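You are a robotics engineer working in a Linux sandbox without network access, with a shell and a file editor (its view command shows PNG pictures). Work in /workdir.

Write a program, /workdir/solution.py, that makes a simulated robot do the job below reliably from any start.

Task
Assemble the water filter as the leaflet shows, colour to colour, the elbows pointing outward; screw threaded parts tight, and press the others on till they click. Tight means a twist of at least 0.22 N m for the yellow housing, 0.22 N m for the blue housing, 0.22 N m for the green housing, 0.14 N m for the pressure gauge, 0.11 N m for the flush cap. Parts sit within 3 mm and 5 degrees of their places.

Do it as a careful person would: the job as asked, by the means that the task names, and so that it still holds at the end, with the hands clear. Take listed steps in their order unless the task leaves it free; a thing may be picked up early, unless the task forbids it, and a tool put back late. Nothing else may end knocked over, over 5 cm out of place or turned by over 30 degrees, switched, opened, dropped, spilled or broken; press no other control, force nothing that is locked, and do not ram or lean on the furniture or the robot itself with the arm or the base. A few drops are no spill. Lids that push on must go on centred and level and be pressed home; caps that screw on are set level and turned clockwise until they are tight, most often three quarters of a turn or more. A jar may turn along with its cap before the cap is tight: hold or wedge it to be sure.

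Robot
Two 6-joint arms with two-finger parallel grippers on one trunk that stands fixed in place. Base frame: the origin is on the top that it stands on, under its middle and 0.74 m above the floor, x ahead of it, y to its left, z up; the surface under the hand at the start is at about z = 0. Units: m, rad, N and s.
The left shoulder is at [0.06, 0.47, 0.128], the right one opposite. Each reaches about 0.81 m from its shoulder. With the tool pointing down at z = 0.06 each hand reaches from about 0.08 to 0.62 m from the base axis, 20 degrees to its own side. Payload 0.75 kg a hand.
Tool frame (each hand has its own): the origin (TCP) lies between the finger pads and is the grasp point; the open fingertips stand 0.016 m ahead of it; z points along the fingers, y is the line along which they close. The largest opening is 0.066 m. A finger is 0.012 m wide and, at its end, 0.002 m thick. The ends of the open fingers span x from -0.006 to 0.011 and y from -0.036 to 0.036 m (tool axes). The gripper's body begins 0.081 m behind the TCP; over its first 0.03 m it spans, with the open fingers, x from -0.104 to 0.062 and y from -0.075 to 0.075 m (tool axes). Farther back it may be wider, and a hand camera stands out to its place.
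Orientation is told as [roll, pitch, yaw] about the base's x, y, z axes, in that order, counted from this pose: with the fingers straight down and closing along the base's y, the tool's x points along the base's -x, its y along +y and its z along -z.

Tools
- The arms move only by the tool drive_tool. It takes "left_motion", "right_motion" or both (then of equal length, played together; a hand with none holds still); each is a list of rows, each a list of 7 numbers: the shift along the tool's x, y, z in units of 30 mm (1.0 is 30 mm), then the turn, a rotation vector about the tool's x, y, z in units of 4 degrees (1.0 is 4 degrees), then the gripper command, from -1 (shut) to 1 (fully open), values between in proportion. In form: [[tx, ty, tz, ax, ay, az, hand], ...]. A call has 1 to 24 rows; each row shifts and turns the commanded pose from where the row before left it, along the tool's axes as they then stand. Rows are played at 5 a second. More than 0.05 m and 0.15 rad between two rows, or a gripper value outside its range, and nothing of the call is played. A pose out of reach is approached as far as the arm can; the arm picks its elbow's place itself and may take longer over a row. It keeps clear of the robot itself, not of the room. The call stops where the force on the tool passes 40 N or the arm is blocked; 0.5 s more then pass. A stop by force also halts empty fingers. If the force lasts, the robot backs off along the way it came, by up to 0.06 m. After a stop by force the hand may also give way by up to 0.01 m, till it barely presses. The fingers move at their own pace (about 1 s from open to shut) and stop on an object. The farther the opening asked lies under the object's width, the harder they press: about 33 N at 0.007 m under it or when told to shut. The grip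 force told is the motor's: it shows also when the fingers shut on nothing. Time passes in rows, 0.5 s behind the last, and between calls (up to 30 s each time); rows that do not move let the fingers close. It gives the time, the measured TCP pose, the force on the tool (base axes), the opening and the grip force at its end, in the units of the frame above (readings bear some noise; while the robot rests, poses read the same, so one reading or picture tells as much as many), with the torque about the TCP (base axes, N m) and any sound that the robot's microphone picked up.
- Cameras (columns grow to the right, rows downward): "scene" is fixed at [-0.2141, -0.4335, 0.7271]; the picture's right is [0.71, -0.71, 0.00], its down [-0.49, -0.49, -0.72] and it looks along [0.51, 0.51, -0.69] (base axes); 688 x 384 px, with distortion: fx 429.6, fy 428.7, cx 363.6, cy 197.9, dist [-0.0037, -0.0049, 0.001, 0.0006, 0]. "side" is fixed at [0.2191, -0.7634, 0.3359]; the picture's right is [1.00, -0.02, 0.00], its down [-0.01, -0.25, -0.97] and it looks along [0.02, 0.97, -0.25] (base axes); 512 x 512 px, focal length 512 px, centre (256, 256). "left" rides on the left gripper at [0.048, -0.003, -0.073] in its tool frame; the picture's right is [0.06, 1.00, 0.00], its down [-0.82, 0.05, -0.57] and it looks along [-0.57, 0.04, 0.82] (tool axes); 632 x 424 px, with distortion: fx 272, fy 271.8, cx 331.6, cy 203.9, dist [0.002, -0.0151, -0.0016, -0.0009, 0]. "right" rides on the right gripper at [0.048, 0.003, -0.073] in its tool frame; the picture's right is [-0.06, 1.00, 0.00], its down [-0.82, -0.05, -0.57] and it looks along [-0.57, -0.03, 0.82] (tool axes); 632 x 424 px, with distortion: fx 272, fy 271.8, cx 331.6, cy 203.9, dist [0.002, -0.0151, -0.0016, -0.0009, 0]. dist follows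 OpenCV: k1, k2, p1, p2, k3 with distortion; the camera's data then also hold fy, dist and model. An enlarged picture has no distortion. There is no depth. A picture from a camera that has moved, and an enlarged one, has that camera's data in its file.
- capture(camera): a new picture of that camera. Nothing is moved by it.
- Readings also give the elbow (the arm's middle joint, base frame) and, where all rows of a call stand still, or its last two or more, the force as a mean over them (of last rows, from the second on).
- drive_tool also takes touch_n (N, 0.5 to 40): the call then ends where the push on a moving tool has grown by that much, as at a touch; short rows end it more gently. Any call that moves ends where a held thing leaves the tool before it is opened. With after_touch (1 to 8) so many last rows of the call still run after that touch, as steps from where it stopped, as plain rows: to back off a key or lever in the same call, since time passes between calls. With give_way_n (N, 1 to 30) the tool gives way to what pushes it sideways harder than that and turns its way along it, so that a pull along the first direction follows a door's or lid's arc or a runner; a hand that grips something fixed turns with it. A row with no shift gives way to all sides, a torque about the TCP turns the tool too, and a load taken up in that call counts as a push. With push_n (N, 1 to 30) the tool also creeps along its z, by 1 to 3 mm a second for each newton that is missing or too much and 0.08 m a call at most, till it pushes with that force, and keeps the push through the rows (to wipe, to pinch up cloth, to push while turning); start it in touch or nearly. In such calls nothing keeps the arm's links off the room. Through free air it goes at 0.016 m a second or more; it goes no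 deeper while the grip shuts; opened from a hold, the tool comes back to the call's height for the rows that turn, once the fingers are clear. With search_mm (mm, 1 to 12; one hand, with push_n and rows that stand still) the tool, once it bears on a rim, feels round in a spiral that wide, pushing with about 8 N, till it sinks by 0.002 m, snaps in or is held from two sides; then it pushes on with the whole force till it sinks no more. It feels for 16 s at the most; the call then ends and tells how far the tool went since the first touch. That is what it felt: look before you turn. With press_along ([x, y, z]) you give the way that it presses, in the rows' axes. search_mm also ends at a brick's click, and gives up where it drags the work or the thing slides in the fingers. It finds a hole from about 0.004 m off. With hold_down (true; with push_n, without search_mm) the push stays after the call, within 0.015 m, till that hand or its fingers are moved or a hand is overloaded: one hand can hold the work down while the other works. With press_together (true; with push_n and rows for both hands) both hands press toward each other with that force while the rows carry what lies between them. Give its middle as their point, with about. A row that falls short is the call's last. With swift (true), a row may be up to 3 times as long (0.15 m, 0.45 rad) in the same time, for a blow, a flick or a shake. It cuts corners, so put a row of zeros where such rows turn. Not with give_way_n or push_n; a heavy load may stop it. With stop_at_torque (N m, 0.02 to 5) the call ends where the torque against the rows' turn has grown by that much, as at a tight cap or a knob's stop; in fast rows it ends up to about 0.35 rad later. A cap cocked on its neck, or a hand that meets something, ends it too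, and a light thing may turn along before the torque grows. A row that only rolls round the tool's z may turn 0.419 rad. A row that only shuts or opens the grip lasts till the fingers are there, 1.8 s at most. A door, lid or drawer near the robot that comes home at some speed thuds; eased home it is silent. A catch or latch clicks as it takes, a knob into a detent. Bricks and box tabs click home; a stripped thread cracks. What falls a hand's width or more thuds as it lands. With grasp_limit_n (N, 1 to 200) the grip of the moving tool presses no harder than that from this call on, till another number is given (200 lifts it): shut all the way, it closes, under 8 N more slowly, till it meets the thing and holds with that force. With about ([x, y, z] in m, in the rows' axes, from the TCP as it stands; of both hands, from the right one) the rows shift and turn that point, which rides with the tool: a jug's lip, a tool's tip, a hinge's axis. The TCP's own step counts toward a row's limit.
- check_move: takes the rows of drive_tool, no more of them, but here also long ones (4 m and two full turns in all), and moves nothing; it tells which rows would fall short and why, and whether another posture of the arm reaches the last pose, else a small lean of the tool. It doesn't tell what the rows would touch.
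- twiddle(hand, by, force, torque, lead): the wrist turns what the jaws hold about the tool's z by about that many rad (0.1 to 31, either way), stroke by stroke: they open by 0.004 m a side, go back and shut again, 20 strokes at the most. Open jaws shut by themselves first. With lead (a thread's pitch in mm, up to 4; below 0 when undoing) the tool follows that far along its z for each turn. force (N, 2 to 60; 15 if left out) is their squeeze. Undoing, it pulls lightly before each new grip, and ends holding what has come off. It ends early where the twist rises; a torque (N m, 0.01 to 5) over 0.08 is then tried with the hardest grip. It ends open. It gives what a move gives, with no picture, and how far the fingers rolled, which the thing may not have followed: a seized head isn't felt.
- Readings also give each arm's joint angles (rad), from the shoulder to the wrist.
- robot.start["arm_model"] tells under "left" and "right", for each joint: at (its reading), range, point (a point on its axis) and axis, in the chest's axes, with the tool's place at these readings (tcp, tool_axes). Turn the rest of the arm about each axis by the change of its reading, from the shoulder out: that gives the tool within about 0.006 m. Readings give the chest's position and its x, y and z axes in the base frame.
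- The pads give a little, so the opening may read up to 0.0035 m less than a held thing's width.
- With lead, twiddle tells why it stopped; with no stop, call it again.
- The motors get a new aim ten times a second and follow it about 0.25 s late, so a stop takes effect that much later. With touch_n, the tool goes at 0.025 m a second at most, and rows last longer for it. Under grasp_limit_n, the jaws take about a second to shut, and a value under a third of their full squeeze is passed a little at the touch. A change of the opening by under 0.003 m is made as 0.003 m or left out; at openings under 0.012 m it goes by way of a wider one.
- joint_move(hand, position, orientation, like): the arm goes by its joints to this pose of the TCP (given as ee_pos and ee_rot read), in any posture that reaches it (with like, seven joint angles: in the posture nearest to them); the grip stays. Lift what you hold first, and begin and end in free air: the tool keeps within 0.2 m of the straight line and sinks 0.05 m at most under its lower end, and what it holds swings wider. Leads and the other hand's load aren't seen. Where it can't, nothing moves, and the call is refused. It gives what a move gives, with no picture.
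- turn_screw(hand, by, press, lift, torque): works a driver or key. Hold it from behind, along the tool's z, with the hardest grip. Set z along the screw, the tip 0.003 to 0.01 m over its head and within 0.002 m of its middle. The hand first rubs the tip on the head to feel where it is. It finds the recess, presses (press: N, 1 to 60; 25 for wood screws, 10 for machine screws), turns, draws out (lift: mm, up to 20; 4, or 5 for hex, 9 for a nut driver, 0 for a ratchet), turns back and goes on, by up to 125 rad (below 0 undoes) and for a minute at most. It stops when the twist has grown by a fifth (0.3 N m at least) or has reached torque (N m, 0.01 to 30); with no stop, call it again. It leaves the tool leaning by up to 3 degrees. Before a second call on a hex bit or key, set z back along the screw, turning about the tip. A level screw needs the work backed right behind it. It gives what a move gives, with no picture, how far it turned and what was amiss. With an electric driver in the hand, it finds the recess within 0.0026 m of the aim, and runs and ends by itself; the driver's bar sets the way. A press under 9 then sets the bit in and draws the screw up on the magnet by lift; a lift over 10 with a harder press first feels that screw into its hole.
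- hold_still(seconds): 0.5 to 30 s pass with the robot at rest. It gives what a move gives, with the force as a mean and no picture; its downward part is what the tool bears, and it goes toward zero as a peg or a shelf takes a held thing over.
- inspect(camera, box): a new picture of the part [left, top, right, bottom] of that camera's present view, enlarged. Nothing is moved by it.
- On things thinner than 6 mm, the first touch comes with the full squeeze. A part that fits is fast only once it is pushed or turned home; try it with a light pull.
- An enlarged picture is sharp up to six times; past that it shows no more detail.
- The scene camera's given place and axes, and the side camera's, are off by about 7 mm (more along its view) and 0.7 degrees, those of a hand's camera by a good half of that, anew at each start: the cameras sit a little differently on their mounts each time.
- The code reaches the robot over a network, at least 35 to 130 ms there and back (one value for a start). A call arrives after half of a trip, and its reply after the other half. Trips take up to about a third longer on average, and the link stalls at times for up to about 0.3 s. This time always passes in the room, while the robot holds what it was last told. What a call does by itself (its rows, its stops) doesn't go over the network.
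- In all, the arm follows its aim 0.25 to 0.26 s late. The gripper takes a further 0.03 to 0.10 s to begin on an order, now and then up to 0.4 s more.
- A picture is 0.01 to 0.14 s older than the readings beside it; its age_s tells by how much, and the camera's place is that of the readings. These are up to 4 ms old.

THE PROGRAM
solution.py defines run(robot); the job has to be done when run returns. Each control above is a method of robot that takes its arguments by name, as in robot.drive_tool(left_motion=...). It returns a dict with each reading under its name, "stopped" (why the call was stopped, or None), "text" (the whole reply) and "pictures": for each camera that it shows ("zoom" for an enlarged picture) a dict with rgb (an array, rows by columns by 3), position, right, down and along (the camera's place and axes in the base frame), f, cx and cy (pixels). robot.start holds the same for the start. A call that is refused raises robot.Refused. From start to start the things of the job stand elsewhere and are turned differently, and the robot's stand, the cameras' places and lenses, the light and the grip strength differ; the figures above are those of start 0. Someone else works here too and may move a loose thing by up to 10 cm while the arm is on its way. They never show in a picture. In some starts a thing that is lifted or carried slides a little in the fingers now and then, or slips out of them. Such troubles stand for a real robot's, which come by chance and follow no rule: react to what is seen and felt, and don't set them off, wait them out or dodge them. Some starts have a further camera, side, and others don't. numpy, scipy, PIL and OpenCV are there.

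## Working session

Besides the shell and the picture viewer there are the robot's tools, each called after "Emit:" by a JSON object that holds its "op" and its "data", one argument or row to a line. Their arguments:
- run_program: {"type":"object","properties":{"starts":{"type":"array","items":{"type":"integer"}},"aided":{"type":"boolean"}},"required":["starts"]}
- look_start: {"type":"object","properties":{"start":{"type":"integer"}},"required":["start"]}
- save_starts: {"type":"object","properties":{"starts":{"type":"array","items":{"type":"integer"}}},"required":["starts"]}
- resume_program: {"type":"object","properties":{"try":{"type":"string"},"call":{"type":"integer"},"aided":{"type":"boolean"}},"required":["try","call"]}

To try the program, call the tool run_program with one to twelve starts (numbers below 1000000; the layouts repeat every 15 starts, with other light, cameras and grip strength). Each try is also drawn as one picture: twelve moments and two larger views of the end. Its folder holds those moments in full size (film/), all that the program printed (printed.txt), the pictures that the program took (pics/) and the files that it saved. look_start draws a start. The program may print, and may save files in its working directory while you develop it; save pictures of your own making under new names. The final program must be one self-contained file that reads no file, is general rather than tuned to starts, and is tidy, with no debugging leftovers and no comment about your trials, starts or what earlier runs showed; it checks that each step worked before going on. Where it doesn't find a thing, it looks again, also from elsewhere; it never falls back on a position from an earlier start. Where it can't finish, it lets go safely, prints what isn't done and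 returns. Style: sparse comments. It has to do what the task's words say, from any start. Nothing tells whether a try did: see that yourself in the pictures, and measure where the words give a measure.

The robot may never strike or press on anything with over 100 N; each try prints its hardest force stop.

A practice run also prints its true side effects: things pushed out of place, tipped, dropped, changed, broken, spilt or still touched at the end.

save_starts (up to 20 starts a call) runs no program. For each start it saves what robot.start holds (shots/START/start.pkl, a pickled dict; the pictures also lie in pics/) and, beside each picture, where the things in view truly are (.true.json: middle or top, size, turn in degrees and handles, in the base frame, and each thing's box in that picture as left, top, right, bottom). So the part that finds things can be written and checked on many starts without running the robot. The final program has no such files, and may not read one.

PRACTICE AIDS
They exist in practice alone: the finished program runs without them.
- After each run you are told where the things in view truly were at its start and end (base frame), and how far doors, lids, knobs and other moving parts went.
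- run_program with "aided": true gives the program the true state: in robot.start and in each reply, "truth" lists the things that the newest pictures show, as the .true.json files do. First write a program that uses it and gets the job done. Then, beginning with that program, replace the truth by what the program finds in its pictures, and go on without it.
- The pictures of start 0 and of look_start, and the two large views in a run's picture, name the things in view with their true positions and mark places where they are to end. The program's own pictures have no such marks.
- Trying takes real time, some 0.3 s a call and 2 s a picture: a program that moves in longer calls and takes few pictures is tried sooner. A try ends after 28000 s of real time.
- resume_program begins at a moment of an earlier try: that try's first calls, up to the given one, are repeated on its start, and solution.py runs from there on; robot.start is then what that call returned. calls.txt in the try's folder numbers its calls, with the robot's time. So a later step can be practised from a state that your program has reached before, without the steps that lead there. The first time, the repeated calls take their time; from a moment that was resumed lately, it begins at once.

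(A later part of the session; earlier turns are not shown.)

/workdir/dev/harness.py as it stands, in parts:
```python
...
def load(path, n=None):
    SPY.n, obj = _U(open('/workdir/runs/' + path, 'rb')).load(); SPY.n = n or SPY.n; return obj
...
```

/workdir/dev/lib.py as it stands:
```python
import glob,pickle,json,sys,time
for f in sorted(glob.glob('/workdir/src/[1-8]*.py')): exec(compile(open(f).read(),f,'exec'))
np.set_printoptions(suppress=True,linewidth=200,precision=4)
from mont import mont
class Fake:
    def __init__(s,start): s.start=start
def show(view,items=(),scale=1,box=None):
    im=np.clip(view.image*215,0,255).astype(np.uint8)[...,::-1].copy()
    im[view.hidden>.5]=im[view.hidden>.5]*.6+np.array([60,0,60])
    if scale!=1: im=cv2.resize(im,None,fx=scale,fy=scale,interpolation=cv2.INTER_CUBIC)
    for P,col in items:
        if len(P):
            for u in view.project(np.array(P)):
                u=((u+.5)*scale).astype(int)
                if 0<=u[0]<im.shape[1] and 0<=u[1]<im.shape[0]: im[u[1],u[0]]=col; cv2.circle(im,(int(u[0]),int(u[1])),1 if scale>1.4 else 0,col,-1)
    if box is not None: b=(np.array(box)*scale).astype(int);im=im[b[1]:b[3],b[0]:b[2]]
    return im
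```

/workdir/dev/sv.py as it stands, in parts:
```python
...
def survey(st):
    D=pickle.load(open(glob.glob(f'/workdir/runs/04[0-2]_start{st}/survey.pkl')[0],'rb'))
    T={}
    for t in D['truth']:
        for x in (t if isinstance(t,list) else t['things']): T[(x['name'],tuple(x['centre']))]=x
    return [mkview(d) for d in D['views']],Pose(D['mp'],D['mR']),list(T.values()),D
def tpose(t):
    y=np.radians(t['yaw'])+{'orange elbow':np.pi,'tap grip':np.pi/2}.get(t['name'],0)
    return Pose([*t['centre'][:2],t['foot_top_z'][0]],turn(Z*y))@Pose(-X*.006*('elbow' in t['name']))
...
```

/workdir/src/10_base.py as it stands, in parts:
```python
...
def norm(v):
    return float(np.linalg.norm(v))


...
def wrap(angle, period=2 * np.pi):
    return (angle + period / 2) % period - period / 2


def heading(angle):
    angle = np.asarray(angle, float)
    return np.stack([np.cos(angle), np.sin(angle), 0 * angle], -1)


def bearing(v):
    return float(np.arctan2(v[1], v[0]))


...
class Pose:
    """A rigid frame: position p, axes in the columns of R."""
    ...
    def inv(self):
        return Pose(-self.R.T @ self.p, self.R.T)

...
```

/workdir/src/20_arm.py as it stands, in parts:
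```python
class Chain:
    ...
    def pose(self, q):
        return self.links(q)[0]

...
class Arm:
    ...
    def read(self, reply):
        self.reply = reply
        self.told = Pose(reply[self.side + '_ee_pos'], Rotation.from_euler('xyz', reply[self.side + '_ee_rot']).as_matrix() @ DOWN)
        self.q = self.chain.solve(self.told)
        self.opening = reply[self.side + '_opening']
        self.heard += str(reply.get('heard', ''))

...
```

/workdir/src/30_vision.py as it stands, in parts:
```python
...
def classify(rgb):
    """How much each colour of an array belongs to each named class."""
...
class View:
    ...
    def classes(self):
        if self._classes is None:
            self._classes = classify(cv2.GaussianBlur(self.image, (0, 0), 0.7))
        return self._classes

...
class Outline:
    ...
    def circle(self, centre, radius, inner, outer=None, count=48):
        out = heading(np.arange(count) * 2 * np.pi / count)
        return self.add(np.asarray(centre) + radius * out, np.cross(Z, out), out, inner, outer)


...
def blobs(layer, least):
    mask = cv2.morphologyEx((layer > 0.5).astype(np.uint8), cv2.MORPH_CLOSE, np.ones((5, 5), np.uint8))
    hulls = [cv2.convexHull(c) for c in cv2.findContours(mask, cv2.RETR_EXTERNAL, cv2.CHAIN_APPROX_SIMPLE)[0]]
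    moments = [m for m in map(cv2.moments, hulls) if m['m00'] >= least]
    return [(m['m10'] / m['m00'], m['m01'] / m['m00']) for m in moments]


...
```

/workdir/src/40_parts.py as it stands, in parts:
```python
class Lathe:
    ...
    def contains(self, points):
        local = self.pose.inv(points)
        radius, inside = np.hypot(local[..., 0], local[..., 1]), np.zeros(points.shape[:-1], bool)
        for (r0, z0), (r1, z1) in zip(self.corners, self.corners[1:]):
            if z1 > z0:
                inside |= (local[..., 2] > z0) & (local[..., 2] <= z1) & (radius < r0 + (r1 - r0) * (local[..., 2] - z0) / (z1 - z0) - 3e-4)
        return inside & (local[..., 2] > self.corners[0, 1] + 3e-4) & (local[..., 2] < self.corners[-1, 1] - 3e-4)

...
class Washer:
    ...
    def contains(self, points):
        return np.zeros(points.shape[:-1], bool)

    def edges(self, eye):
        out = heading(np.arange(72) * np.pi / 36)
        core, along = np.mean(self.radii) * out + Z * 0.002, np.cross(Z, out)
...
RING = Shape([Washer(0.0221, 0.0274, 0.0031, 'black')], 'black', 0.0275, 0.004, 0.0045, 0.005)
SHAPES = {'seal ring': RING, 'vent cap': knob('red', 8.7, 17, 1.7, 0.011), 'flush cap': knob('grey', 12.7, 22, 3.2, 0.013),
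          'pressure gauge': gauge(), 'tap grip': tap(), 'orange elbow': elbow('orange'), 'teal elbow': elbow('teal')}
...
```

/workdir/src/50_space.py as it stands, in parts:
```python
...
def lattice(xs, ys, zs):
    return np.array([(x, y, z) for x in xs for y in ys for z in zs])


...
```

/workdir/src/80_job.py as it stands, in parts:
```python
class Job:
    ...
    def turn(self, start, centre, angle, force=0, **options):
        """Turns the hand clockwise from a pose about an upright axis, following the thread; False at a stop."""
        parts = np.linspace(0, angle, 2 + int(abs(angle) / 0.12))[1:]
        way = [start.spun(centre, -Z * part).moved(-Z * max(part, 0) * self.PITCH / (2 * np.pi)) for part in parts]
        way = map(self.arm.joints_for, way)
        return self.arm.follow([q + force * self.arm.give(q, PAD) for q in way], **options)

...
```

View /workdir/pics/m.png

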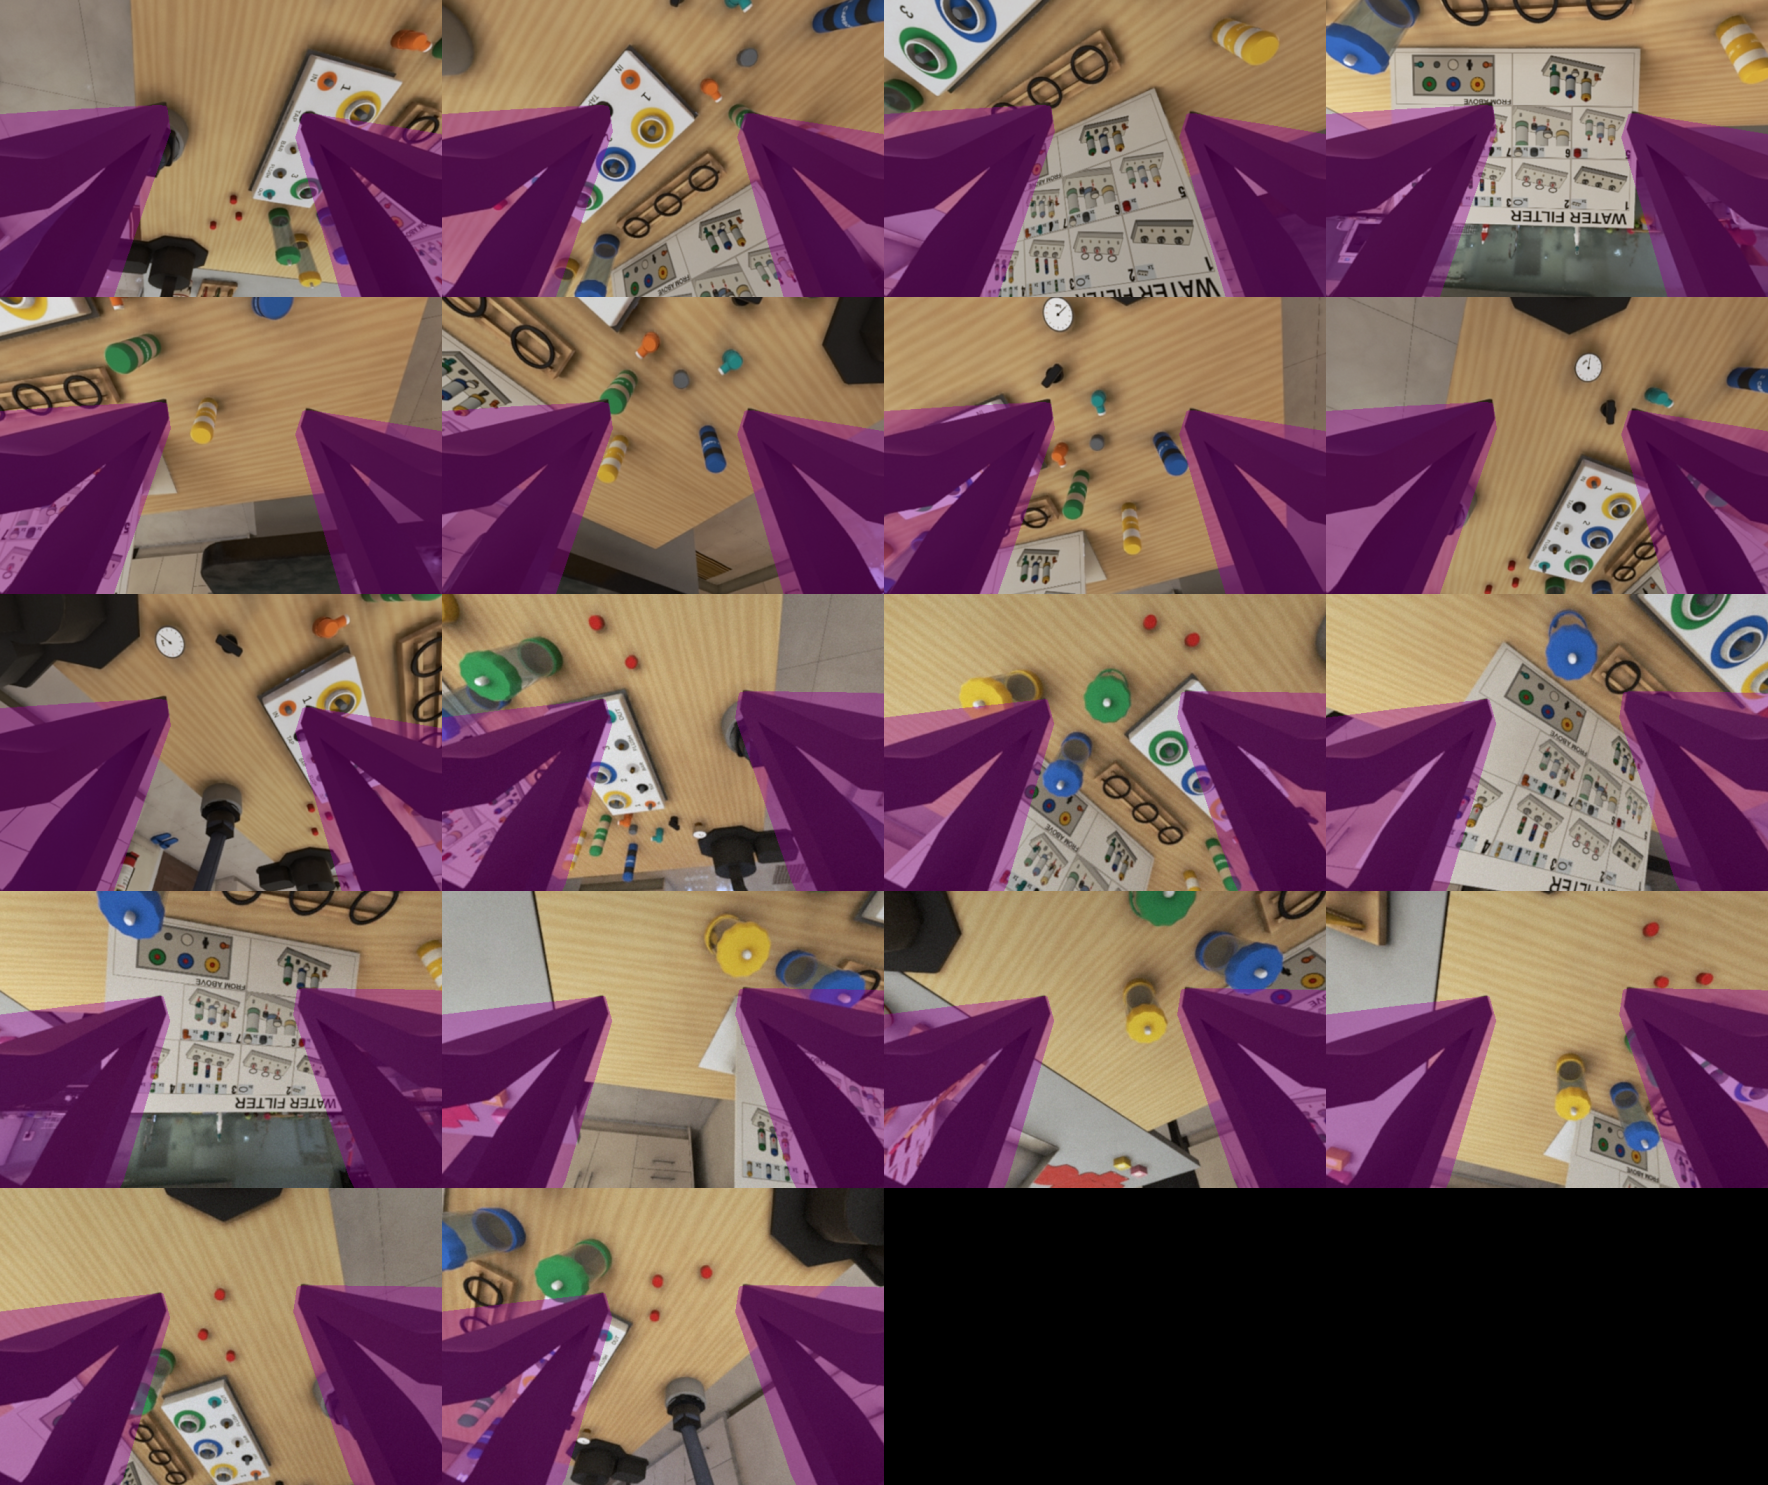

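```bash
cd /workdir && python3 - <<'E'
import re
p='src/30_vision.py'; s=open(p).read()
s=s.replace("""            self._classes = classify(cv2.GaussianBlur(self.image, (0, 0), 0.7))
""","""            self._classes = {name: np.uint8(255 * layer) for name, layer in classify(cv2.GaussianBlur(self.image, (0, 0), 0.7)).items()}
""")
s=s.replace("(layer > 0.5).astype(np.uint8)","(layer > 127).astype(np.uint8)")
open(p,'w').write(s)
p='src/40_parts.py'; s=open(p).read()
s=s.replace("""        return np.zeros(points.shape[:-1], bool)

    def edges(self, eye):
        out = heading(np.arange(72)""","""        radius = np.hypot(points[..., 0], points[..., 1])
        return (radius > self.radii[0] + 3e-4) & (radius < self.radii[1] - 3e-4) & (np.abs(points[..., 2] - 0.002) < 0.001)

    def edges(self, eye):
        out = heading(np.arange(72)""")
open(p,'w').write(s)
E
cat > src/55_survey.py <<'E'


class Survey:
    """Several views laid over each other on level planes, where a part shows as its cross-section."""
    CELL = 0.002
    XS, YS = np.arange(-0.04, 0.72, CELL), np.arange(-0.54, 0.54, CELL)
    GRID = np.stack(np.meshgrid(XS, YS, [0.0], indexing='ij'), -1)[:, :, 0]

    def __init__(self, views):
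        self.views = views

    def plane(self, colour, height):
        total, weights = 0, 1.0
        for view in self.views:
            corner = self.GRID[0, 0] + Z * height - view.pose.p
            H = view.pose.R.T @ np.array([Y * self.CELL, X * self.CELL, corner]).T
            H[:2] = view.focal[:, None] * H[:2] + view.centre[:, None] * H[2]
            layers = np.dstack([view.classes[colour], np.uint8(255 * (1 - view.hidden))])
            seen = cv2.warpPerspective(layers, H, self.GRID.shape[1::-1], flags=cv2.WARP_INVERSE_MAP | cv2.INTER_LINEAR)
            x, y = self.XS[:, None] - view.pose.p[0], self.YS - view.pose.p[1]
            ahead = x * view.pose.R[0, 2] + y * view.pose.R[1, 2] + corner[2] * view.pose.R[2, 2] > 0
            weight = ahead * (seen[..., 1] > 250) / (x ** 2 + y ** 2 + corner[2] ** 2) ** 2
            total, weights = total + weight * seen[..., 0], weights + weight
        return np.float32(total / weights / 255)

    def matches(self, colour, height, inside, span, yaws, allowed, count=4):
        """The best places and turns of a cross-section, with their scores."""
        plane, steps = self.plane(colour, height), np.arange(-int(span / self.CELL) - 6, int(span / self.CELL) + 7) * self.CELL
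        patch, scores = lattice(steps, steps, [0]).reshape(len(steps), -1, 3), []
        for yaw in yaws:
            core = np.uint8(inside(patch @ turn(Z * yaw)))
            gap = cv2.distanceTransform(1 - core, cv2.DIST_L2, 3)
            rim = (gap > 1.5) & (gap < 5)
            scores.append(cv2.filter2D(plane, -1, np.float32(core / core.sum() - rim / rim.sum())))
        score, which, found = np.max(scores, 0) * allowed, np.argmax(scores, 0), []
        for _ in range(count):
            cell = np.unravel_index(score.argmax(), score.shape)
            found.append((float(score[cell]), Pose(self.GRID[cell], turn(Z * yaws[which[cell]]))))
            cv2.circle(score, (int(cell[1]), int(cell[0])), int(span / self.CELL), 0, -1)
        return found
E
cat > dev/s2.py <<'E'
from sv import *
LEVEL={'seal ring':.002,'vent cap':.013,'flush cap':.017,'pressure gauge':.0315,'tap grip':.025,'orange elbow':.027,'teal elbow':.027}
for st in map(int,sys.argv[1:]):
    V,M,T,D=survey(st); t0=time.time()
    S=Survey(V); G=S.GRID
    loc=M.inv(G); ok=~((np.abs(loc[...,0]+.026)<.078)&(np.abs(loc[...,1])<.158))
    lf=S.matches('plain',.002,lambda P:(np.abs(P[...,0]-.03)<.03)&(np.abs(P[...,1])<.21),.23,np.radians(np.arange(-30,31,2)),ok&(loc[...,0]>0),2)
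    print('START',st,'leaflet',[(round(s,2),p.p[:2],round(np.degrees(bearing(p.R[:,0])))) for s,p in lf])
    L=lf[0][1].inv(G); ok&=~((L[...,0]>-.005)&(np.abs(L[...,1])<.22))
    for name,sh in SHAPES.items():
        lv=LEVEL.get(name,.093 if 'cart' in name else .110); fl=.027*(sh is RING)
        yaws=np.arange(0,sh.period or .1,np.pi/12)
        n=3 if name in('seal ring','vent cap') else 1
        f=S.matches(sh.colour,lv+fl,lambda P:np.any([p.contains(P+Z*lv) for p in sh.pieces],0),np.hypot(*sh.skin[:,:2].T).max(),yaws,ok,n+1)
        TT=[tpose(t) for t in T if t['name']==name]
        o=[]
        for s,p in f[:n]:
            if TT:
                t=min(TT,key=lambda t:norm((t.p-p.p)[:2])); e=norm((t.p-p.p)[:2])*1000
                o.append('%.2f e%.0f%s%s'%(s,e,' y%.0f'%np.degrees(wrap(bearing(p.R[:,0])-bearing(t.R[:,0]),sh.period)) if sh.period else '',' !!!' if e>8 else ''))
            else: o.append('%.2f %s'%(s,p.p[:2]))
        print('  ',name,*o,'| next %.2f'%f[-1][0],end=';')
    print('\n  time',round(time.time()-t0,1))
E
cd dev && python3 s2.py 0 4 6
```

```text
START 0 leaflet [(0.45, array([0.416, 0.094]), 4), (0.37, array([ 0.688, -0.522]), 0)]
   seal ring 0.68 e4 0.68 e4 0.65 e2 | next 0.15;   vent cap 0.73 e3 0.71 e2 0.68 e3 | next 0.32;   flush cap 0.88 [0.188 0.378] | next 0.34;   pressure gauge 0.82 e4 | next 0.26;   tap grip 0.77 e3 y7 | next 0.45;   orange elbow 0.75 e5 y5 | next 0.24;   teal elbow 0.75 e2 y-6 | next 0.25;   yellow cartridge 0.88 e4 | next 0.36;   yellow housing 0.79 e6 | next 0.29;   blue cartridge 0.84 e4 | next 0.43;   blue housing 0.83 e4 | next 0.32;   green cartridge 0.91 e4 | next 0.38;   green housing 0.85 e6 | next 0.32;
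  time 4.4
START 4 leaflet [(0.4, array([ 0.526, -0.01 ]), -6), (0.16, array([0.552, 0.22 ]), -8)]
   seal ring 0.63 e6 0.61 e6 0.56 e6 | next 0.17;   vent cap 0.67 e4 0.66 e5 0.65 e6 | next 0.30;   flush cap 0.88 [0.348 0.304] | next 0.40;   pressure gauge 0.84 e10 !!! | next 0.42;   tap grip 0.77 e9 y3 !!! | next 0.45;   orange elbow 0.75 e6 y6 | next 0.26;   teal elbow 0.77 e7 y-8 | next 0.22;   yellow cartridge 0.81 e8 !!! | next 0.42;   yellow housing 0.77 e6 | next 0.29;   blue cartridge 0.84 e9 !!! | next 0.40;   blue housing 0.76 e7 | next 0.39;   green cartridge 0.84 e8 !!! | next 0.38;   green housing 0.76 e5 | next 0.26;
  time 4.1
START 6 leaflet [(0.4, array([0.552, 0.116]), 6), (0.18, array([ 0.57 , -0.114]), 4)]
   seal ring 0.82 e2 0.77 e2 0.73 e4 | next 0.17;   vent cap 0.68 e4 0.65 e2 0.63 e3 | next 0.32;   flush cap 0.85 [0.174 0.412] | next 0.39;   pressure gauge 0.81 e2 | next 0.43;   tap grip 0.75 e2 y4 | next 0.47;   orange elbow 0.76 e2 y7 | next 0.21;   teal elbow 0.76 e2 y5 | next 0.30;   yellow cartridge 0.80 e1 | next 0.37;   yellow housing 0.61 e4 | next 0.28;   blue cartridge 0.85 e2 | next 0.39;   blue housing 0.76 e3 | next 0.33;   green cartridge 0.79 e3 | next 0.42;   green housing 0.73 e3 | next 0.32;
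  time 4.1
```

```bash
cd /workdir/dev && (python3 s2.py 1 2 3 5 7 8 > /tmp/a.txt & python3 s2.py 9 10 11 12 13 14 > /tmp/b.txt; wait; cat /tmp/a.txt /tmp/b.txt | sed 's/ cartridge/C/g; s/ housing/H/g; s/pressure //; s/array//g; s/   */ /g; s/| next/|/g' | grep -v time)
```

```text
START 1 leaflet [(0.39, ([ 0.512, -0.048]), -6), (0.18, ([0.538, 0.182]), -6)]
 seal ring 0.77 e2 0.76 e3 0.71 e2 | 0.17; vent cap 0.70 e3 0.68 e4 0.62 e3 | 0.30; flush cap 0.83 [0.152 0.288] | 0.39; gauge 0.84 e0 | 0.41; tap grip 0.77 e1 y1 | 0.44; orange elbow 0.71 e3 y11 | 0.21; teal elbow 0.77 e2 y3 | 0.23; yellowC 0.84 e0 | 0.41; yellowH 0.73 e2 | 0.30; blueC 0.79 e2 | 0.38; blueH 0.74 e4 | 0.43; greenC 0.85 e1 | 0.40; greenH 0.75 e2 | 0.31;
START 2 leaflet [(0.43, ([0.49 , 0.006]), -4), (0.2, ([0.512, 0.236]), -6)]
 seal ring 0.82 e3 0.79 e2 0.79 e2 | 0.17; vent cap 0.65 e2 0.65 e3 0.62 e4 | 0.33; flush cap 0.85 [0.21 0.438] | 0.33; gauge 0.85 e1 | 0.49; tap grip 0.78 e2 y-3 | 0.48; orange elbow 0.66 e4 y8 | 0.24; teal elbow 0.78 e2 y-3 | 0.25; yellowC 0.76 e2 | 0.42; yellowH 0.71 e3 | 0.24; blueC 0.80 e2 | 0.37; blueH 0.77 e4 | 0.38; greenC 0.82 e1 | 0.39; greenH 0.73 e2 | 0.31;
START 3 leaflet [(0.44, ([ 0.554, -0.018]), 12), (0.18, ([0.508, 0.208]), 10)]
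 seal ring 0.74 e3 0.73 e3 0.71 e3 | 0.18; vent cap 0.73 e1 0.71 e1 0.70 e1 | 0.35; flush cap 0.88 [0.182 0.346] | 0.30; gauge 0.84 e4 | 0.37; tap grip 0.80 e5 y-4 | 0.52; orange elbow 0.66 e4 y2 | 0.24; teal elbow 0.77 e6 y3 | 0.21; yellowC 0.85 e4 | 0.40; yellowH 0.75 e4 | 0.29; blueC 0.81 e7 | 0.37; blueH 0.76 e2 | 0.44; greenC 0.82 e5 | 0.39; greenH 0.78 e2 | 0.39;
START 5 leaflet [(0.44, ([0.506, 0.172]), -8), (0.16, ([ 0.474, -0.056]), -8)]
 seal ring 0.88 e8 0.87 e7 0.86 e9 !!! | 0.18; vent cap 0.74 e3 0.73 e5 0.65 e5 | 0.31; flush cap 0.84 [0.25 0.262] | 0.34; gauge 0.79 e9 !!! | 0.38; tap grip 0.75 e8 y8 | 0.52; orange elbow 0.75 e11 y-4 !!! | 0.26; teal elbow 0.80 e10 y-3 !!! | 0.22; yellowC 0.87 e10 !!! | 0.37; yellowH 0.71 e8 !!! | 0.30; blueC 0.81 e10 !!! | 0.38; blueH 0.80 e5 | 0.32; greenC 0.85 e9 !!! | 0.39; greenH 0.69 e5 | 0.29;
START 7 leaflet [(0.38, ([0.56 , 0.006]), -4), (0.18, ([0.58 , 0.236]), -6)]
 seal ring 0.77 e4 0.73 e3 0.70 e2 | 0.17; vent cap 0.71 e2 0.70 e3 0.70 e0 | 0.34; flush cap 0.90 [0.25 0.366] | 0.34; gauge 0.83 e7 | 0.51; tap grip 0.79 e4 y5 | 0.49; orange elbow 0.74 e6 y-0 | 0.21; teal elbow 0.77 e8 y9 !!! | 0.24; yellowC 0.82 e4 | 0.42; yellowH 0.78 e1 | 0.31; blueC 0.81 e5 | 0.40; blueH 0.64 e1 | 0.43; greenC 0.87 e4 | 0.41; greenH 0.81 e2 | 0.35;
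START 8 leaflet [(0.4, ([0.494, 0.008]), -2), (0.17, ([ 0.49 , -0.222]), 0)]
 seal ring 0.70 e1 0.69 e1 0.64 e1 | 0.17; vent cap 0.73 e1 0.72 e0 0.72 e2 | 0.32; flush cap 0.87 [0.278 0.404] | 0.42; gauge 0.82 e2 | 0.42; tap grip 0.73 e3 y6 | 0.48; orange elbow 0.75 e0 y-3 | 0.24; teal elbow 0.67 e1 y8 | 0.20; yellowC 0.87 e2 | 0.40; yellowH 0.74 e1 | 0.31; blueC 0.82 e1 | 0.40; blueH 0.77 e3 | 0.35; greenC 0.79 e0 | 0.40; greenH 0.80 e1 | 0.26;
START 9 leaflet [(0.43, ([0.552, 0. ]), -6), (0.18, ([0.584, 0.228]), -8)]
 seal ring 0.75 e1 0.71 e1 0.68 e1 | 0.17; vent cap 0.73 e2 0.69 e4 0.67 e1 | 0.35; flush cap 0.88 [0.224 0.434] | 0.39; gauge 0.81 e1 | 0.43; tap grip 0.72 e0 y-3 | 0.48; orange elbow 0.77 e4 y-7 | 0.28; teal elbow 0.76 e1 y-1 | 0.21; yellowC 0.83 e1 | 0.47; yellowH 0.77 e2 | 0.32; blueC 0.80 e1 | 0.43; blueH 0.70 e1 | 0.28; greenC 0.87 e0 | 0.42; greenH 0.76 e3 | 0.29;
START 10 leaflet [(0.45, ([0.528, 0.008]), 2), (0.18, ([0.52 , 0.238]), 0)]
 seal ring 0.81 e2 0.80 e4 0.78 e4 | 0.17; vent cap 0.75 e4 0.72 e3 0.71 e4 | 0.32; flush cap 0.88 [0.146 0.374] | 0.30; gauge 0.80 e2 | 0.34; tap grip 0.77 e1 y-3 | 0.51; orange elbow 0.75 e2 y-4 | 0.27; teal elbow 0.76 e4 y4 | 0.22; yellowC 0.82 e4 | 0.41; yellowH 0.74 e3 | 0.35; blueC 0.91 e5 | 0.38; blueH 0.76 e1 | 0.36; greenC 0.87 e3 | 0.40; greenH 0.76 e4 | 0.27;
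START 11 leaflet [(0.41, ([0.56 , 0.094]), -6), (0.16, ([ 0.542, -0.136]), -4)]
 seal ring 0.56 e4 0.55 e3 0.47 e4 | 0.17; vent cap 0.68 e2 0.68 e3 0.65 e2 | 0.32; flush cap 0.84 [0.272 0.254] | 0.31; gauge 0.87 e4 | 0.45; tap grip 0.75 e3 y1 | 0.45; orange elbow 0.74 e4 y1 | 0.26; teal elbow 0.73 e5 y6 | 0.32; yellowC 0.77 e3 | 0.43; yellowH 0.71 e4 | 0.28; blueC 0.81 e2 | 0.40; blueH 0.75 e5 | 0.36; greenC 0.83 e2 | 0.44; greenH 0.79 e6 | 0.27;
START 12 leaflet [(0.43, ([0.538, 0.12 ]), 10), (0.16, ([0.498, 0.348]), 10)]
 seal ring 0.64 e6 0.63 e4 0.62 e6 | 0.19; vent cap 0.64 e7 0.61 e8 !!! 0.61 e7 | 0.31; flush cap 0.84 [0.376 0.37 ] | 0.42; gauge 0.84 e4 | 0.51; tap grip 0.78 e2 y-1 | 0.44; orange elbow 0.64 e2 y-2 | 0.17; teal elbow 0.77 e3 y7 | 0.23; yellowC 0.86 e2 | 0.38; yellowH 0.70 e7 | 0.31; blueC 0.82 e4 | 0.37; blueH 0.77 e6 | 0.38; greenC 0.83 e4 | 0.42; greenH 0.80 e6 | 0.34;
START 13 leaflet [(0.45, ([0.528, 0.158]), 6), (0.2, ([ 0.554, -0.072]), 6)]
 seal ring 0.61 e2 0.47 e3 0.47 e2 | 0.16; vent cap 0.59 e2 0.58 e0 0.57 e4 | 0.32; flush cap 0.79 [0.284 0.278] | 0.44; gauge 0.89 e2 | 0.47; tap grip 0.77 e1 y3 | 0.42; orange elbow 0.60 e5 y-4 | 0.19; teal elbow 0.72 e5 y9 | 0.33; yellowC 0.78 e1 | 0.38; yellowH 0.61 e4 | 0.26; blueC 0.83 e1 | 0.40; blueH 0.78 e3 | 0.30; greenC 0.85 e3 | 0.42; greenH 0.82 e4 | 0.26;
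START 14 leaflet [(0.46, ([0.522, 0.08 ]), 10), (0.18, ([0.486, 0.308]), 8)]
 seal ring 0.59 e2 0.58 e2 0.54 e1 | 0.17; vent cap 0.66 e1 0.66 e2 0.64 e1 | 0.35; flush cap 0.86 [0.286 0.392] | 0.37; gauge 0.82 e5 | 0.45; tap grip 0.72 e6 y-0 | 0.44; orange elbow 0.69 e4 y-5 | 0.19; teal elbow 0.63 e3 y-7 | 0.24; yellowC 0.81 e3 | 0.41; yellowH 0.70 e3 | 0.32; blueC 0.83 e4 | 0.36; blueH 0.79 e4 | 0.35; greenC 0.84 e3 | 0.39; greenH 0.77 e3 | 0.23;
```

```bash
cd /workdir/dev && cat > s3.py <<'E'
from sv import *
for st in range(15):
    D=pickle.load(open(glob.glob(f'/workdir/runs/04[0-2]_start{st}/survey.pkl')[0],'rb'))
    T={}
    for k,t in enumerate(D['truth']):
        for x in (t if isinstance(t,list) else t['things']): T.setdefault((x['name'],tuple(x['centre'])),k)
    print(st,len(D['truth']),len(T),[(k,v) for k,v in T.items() if v>0])
print(D['truth'][-1][0] if isinstance(D['truth'][-1],list) else D['truth'][-1].keys())
E
python3 s3.py; cat ../runs/039_start6/printed.txt | tail -20; ls ../runs/039_start6 | head -30; tail -3 ../runs/039_start6/calls.txt
```

```text
0 76 16 []
1 71 16 []
2 73 16 []
3 77 16 []
4 73 16 []
5 81 16 []
6 72 16 []
7 71 16 []
8 74 16 []
9 75 16 []
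10 77 16 []
11 75 16 []
12 75 16 []
13 72 16 []
14 74 16 []
{'name': 'seal ring', 'centre': [0.419, 0.086, 0.029], 'size': [0.055, 0.055, 0.004], 'yaw': -90.0, 'tilt': 0, 'foot_top_z': [0.027, 0.031]}
calls.txt
film
film.png
log.txt
pics
printed.txt
scr_825.pkl
scr_889.pkl
solution.py
state_841.pkl
state_905.pkl
v0813_see.pkl
v0813_see.png
v0815_see.pkl
v0815_see.png
v0818_hand.pkl
v0818_hand.png
v0820_hand.pkl
v0820_hand.png
v0822_hand.pkl
v0822_hand.png
v0841_see.pkl
v0841_see.png
v0861_see.pkl
v0861_see.png
v0863_see.pkl
v0863_see.png
v0866_hand.pkl
v0866_hand.png
v0869_hand.pkl
903 1384.6 s drive_tool
904 1386.0 s drive_tool
905 1386.0 s capture
```

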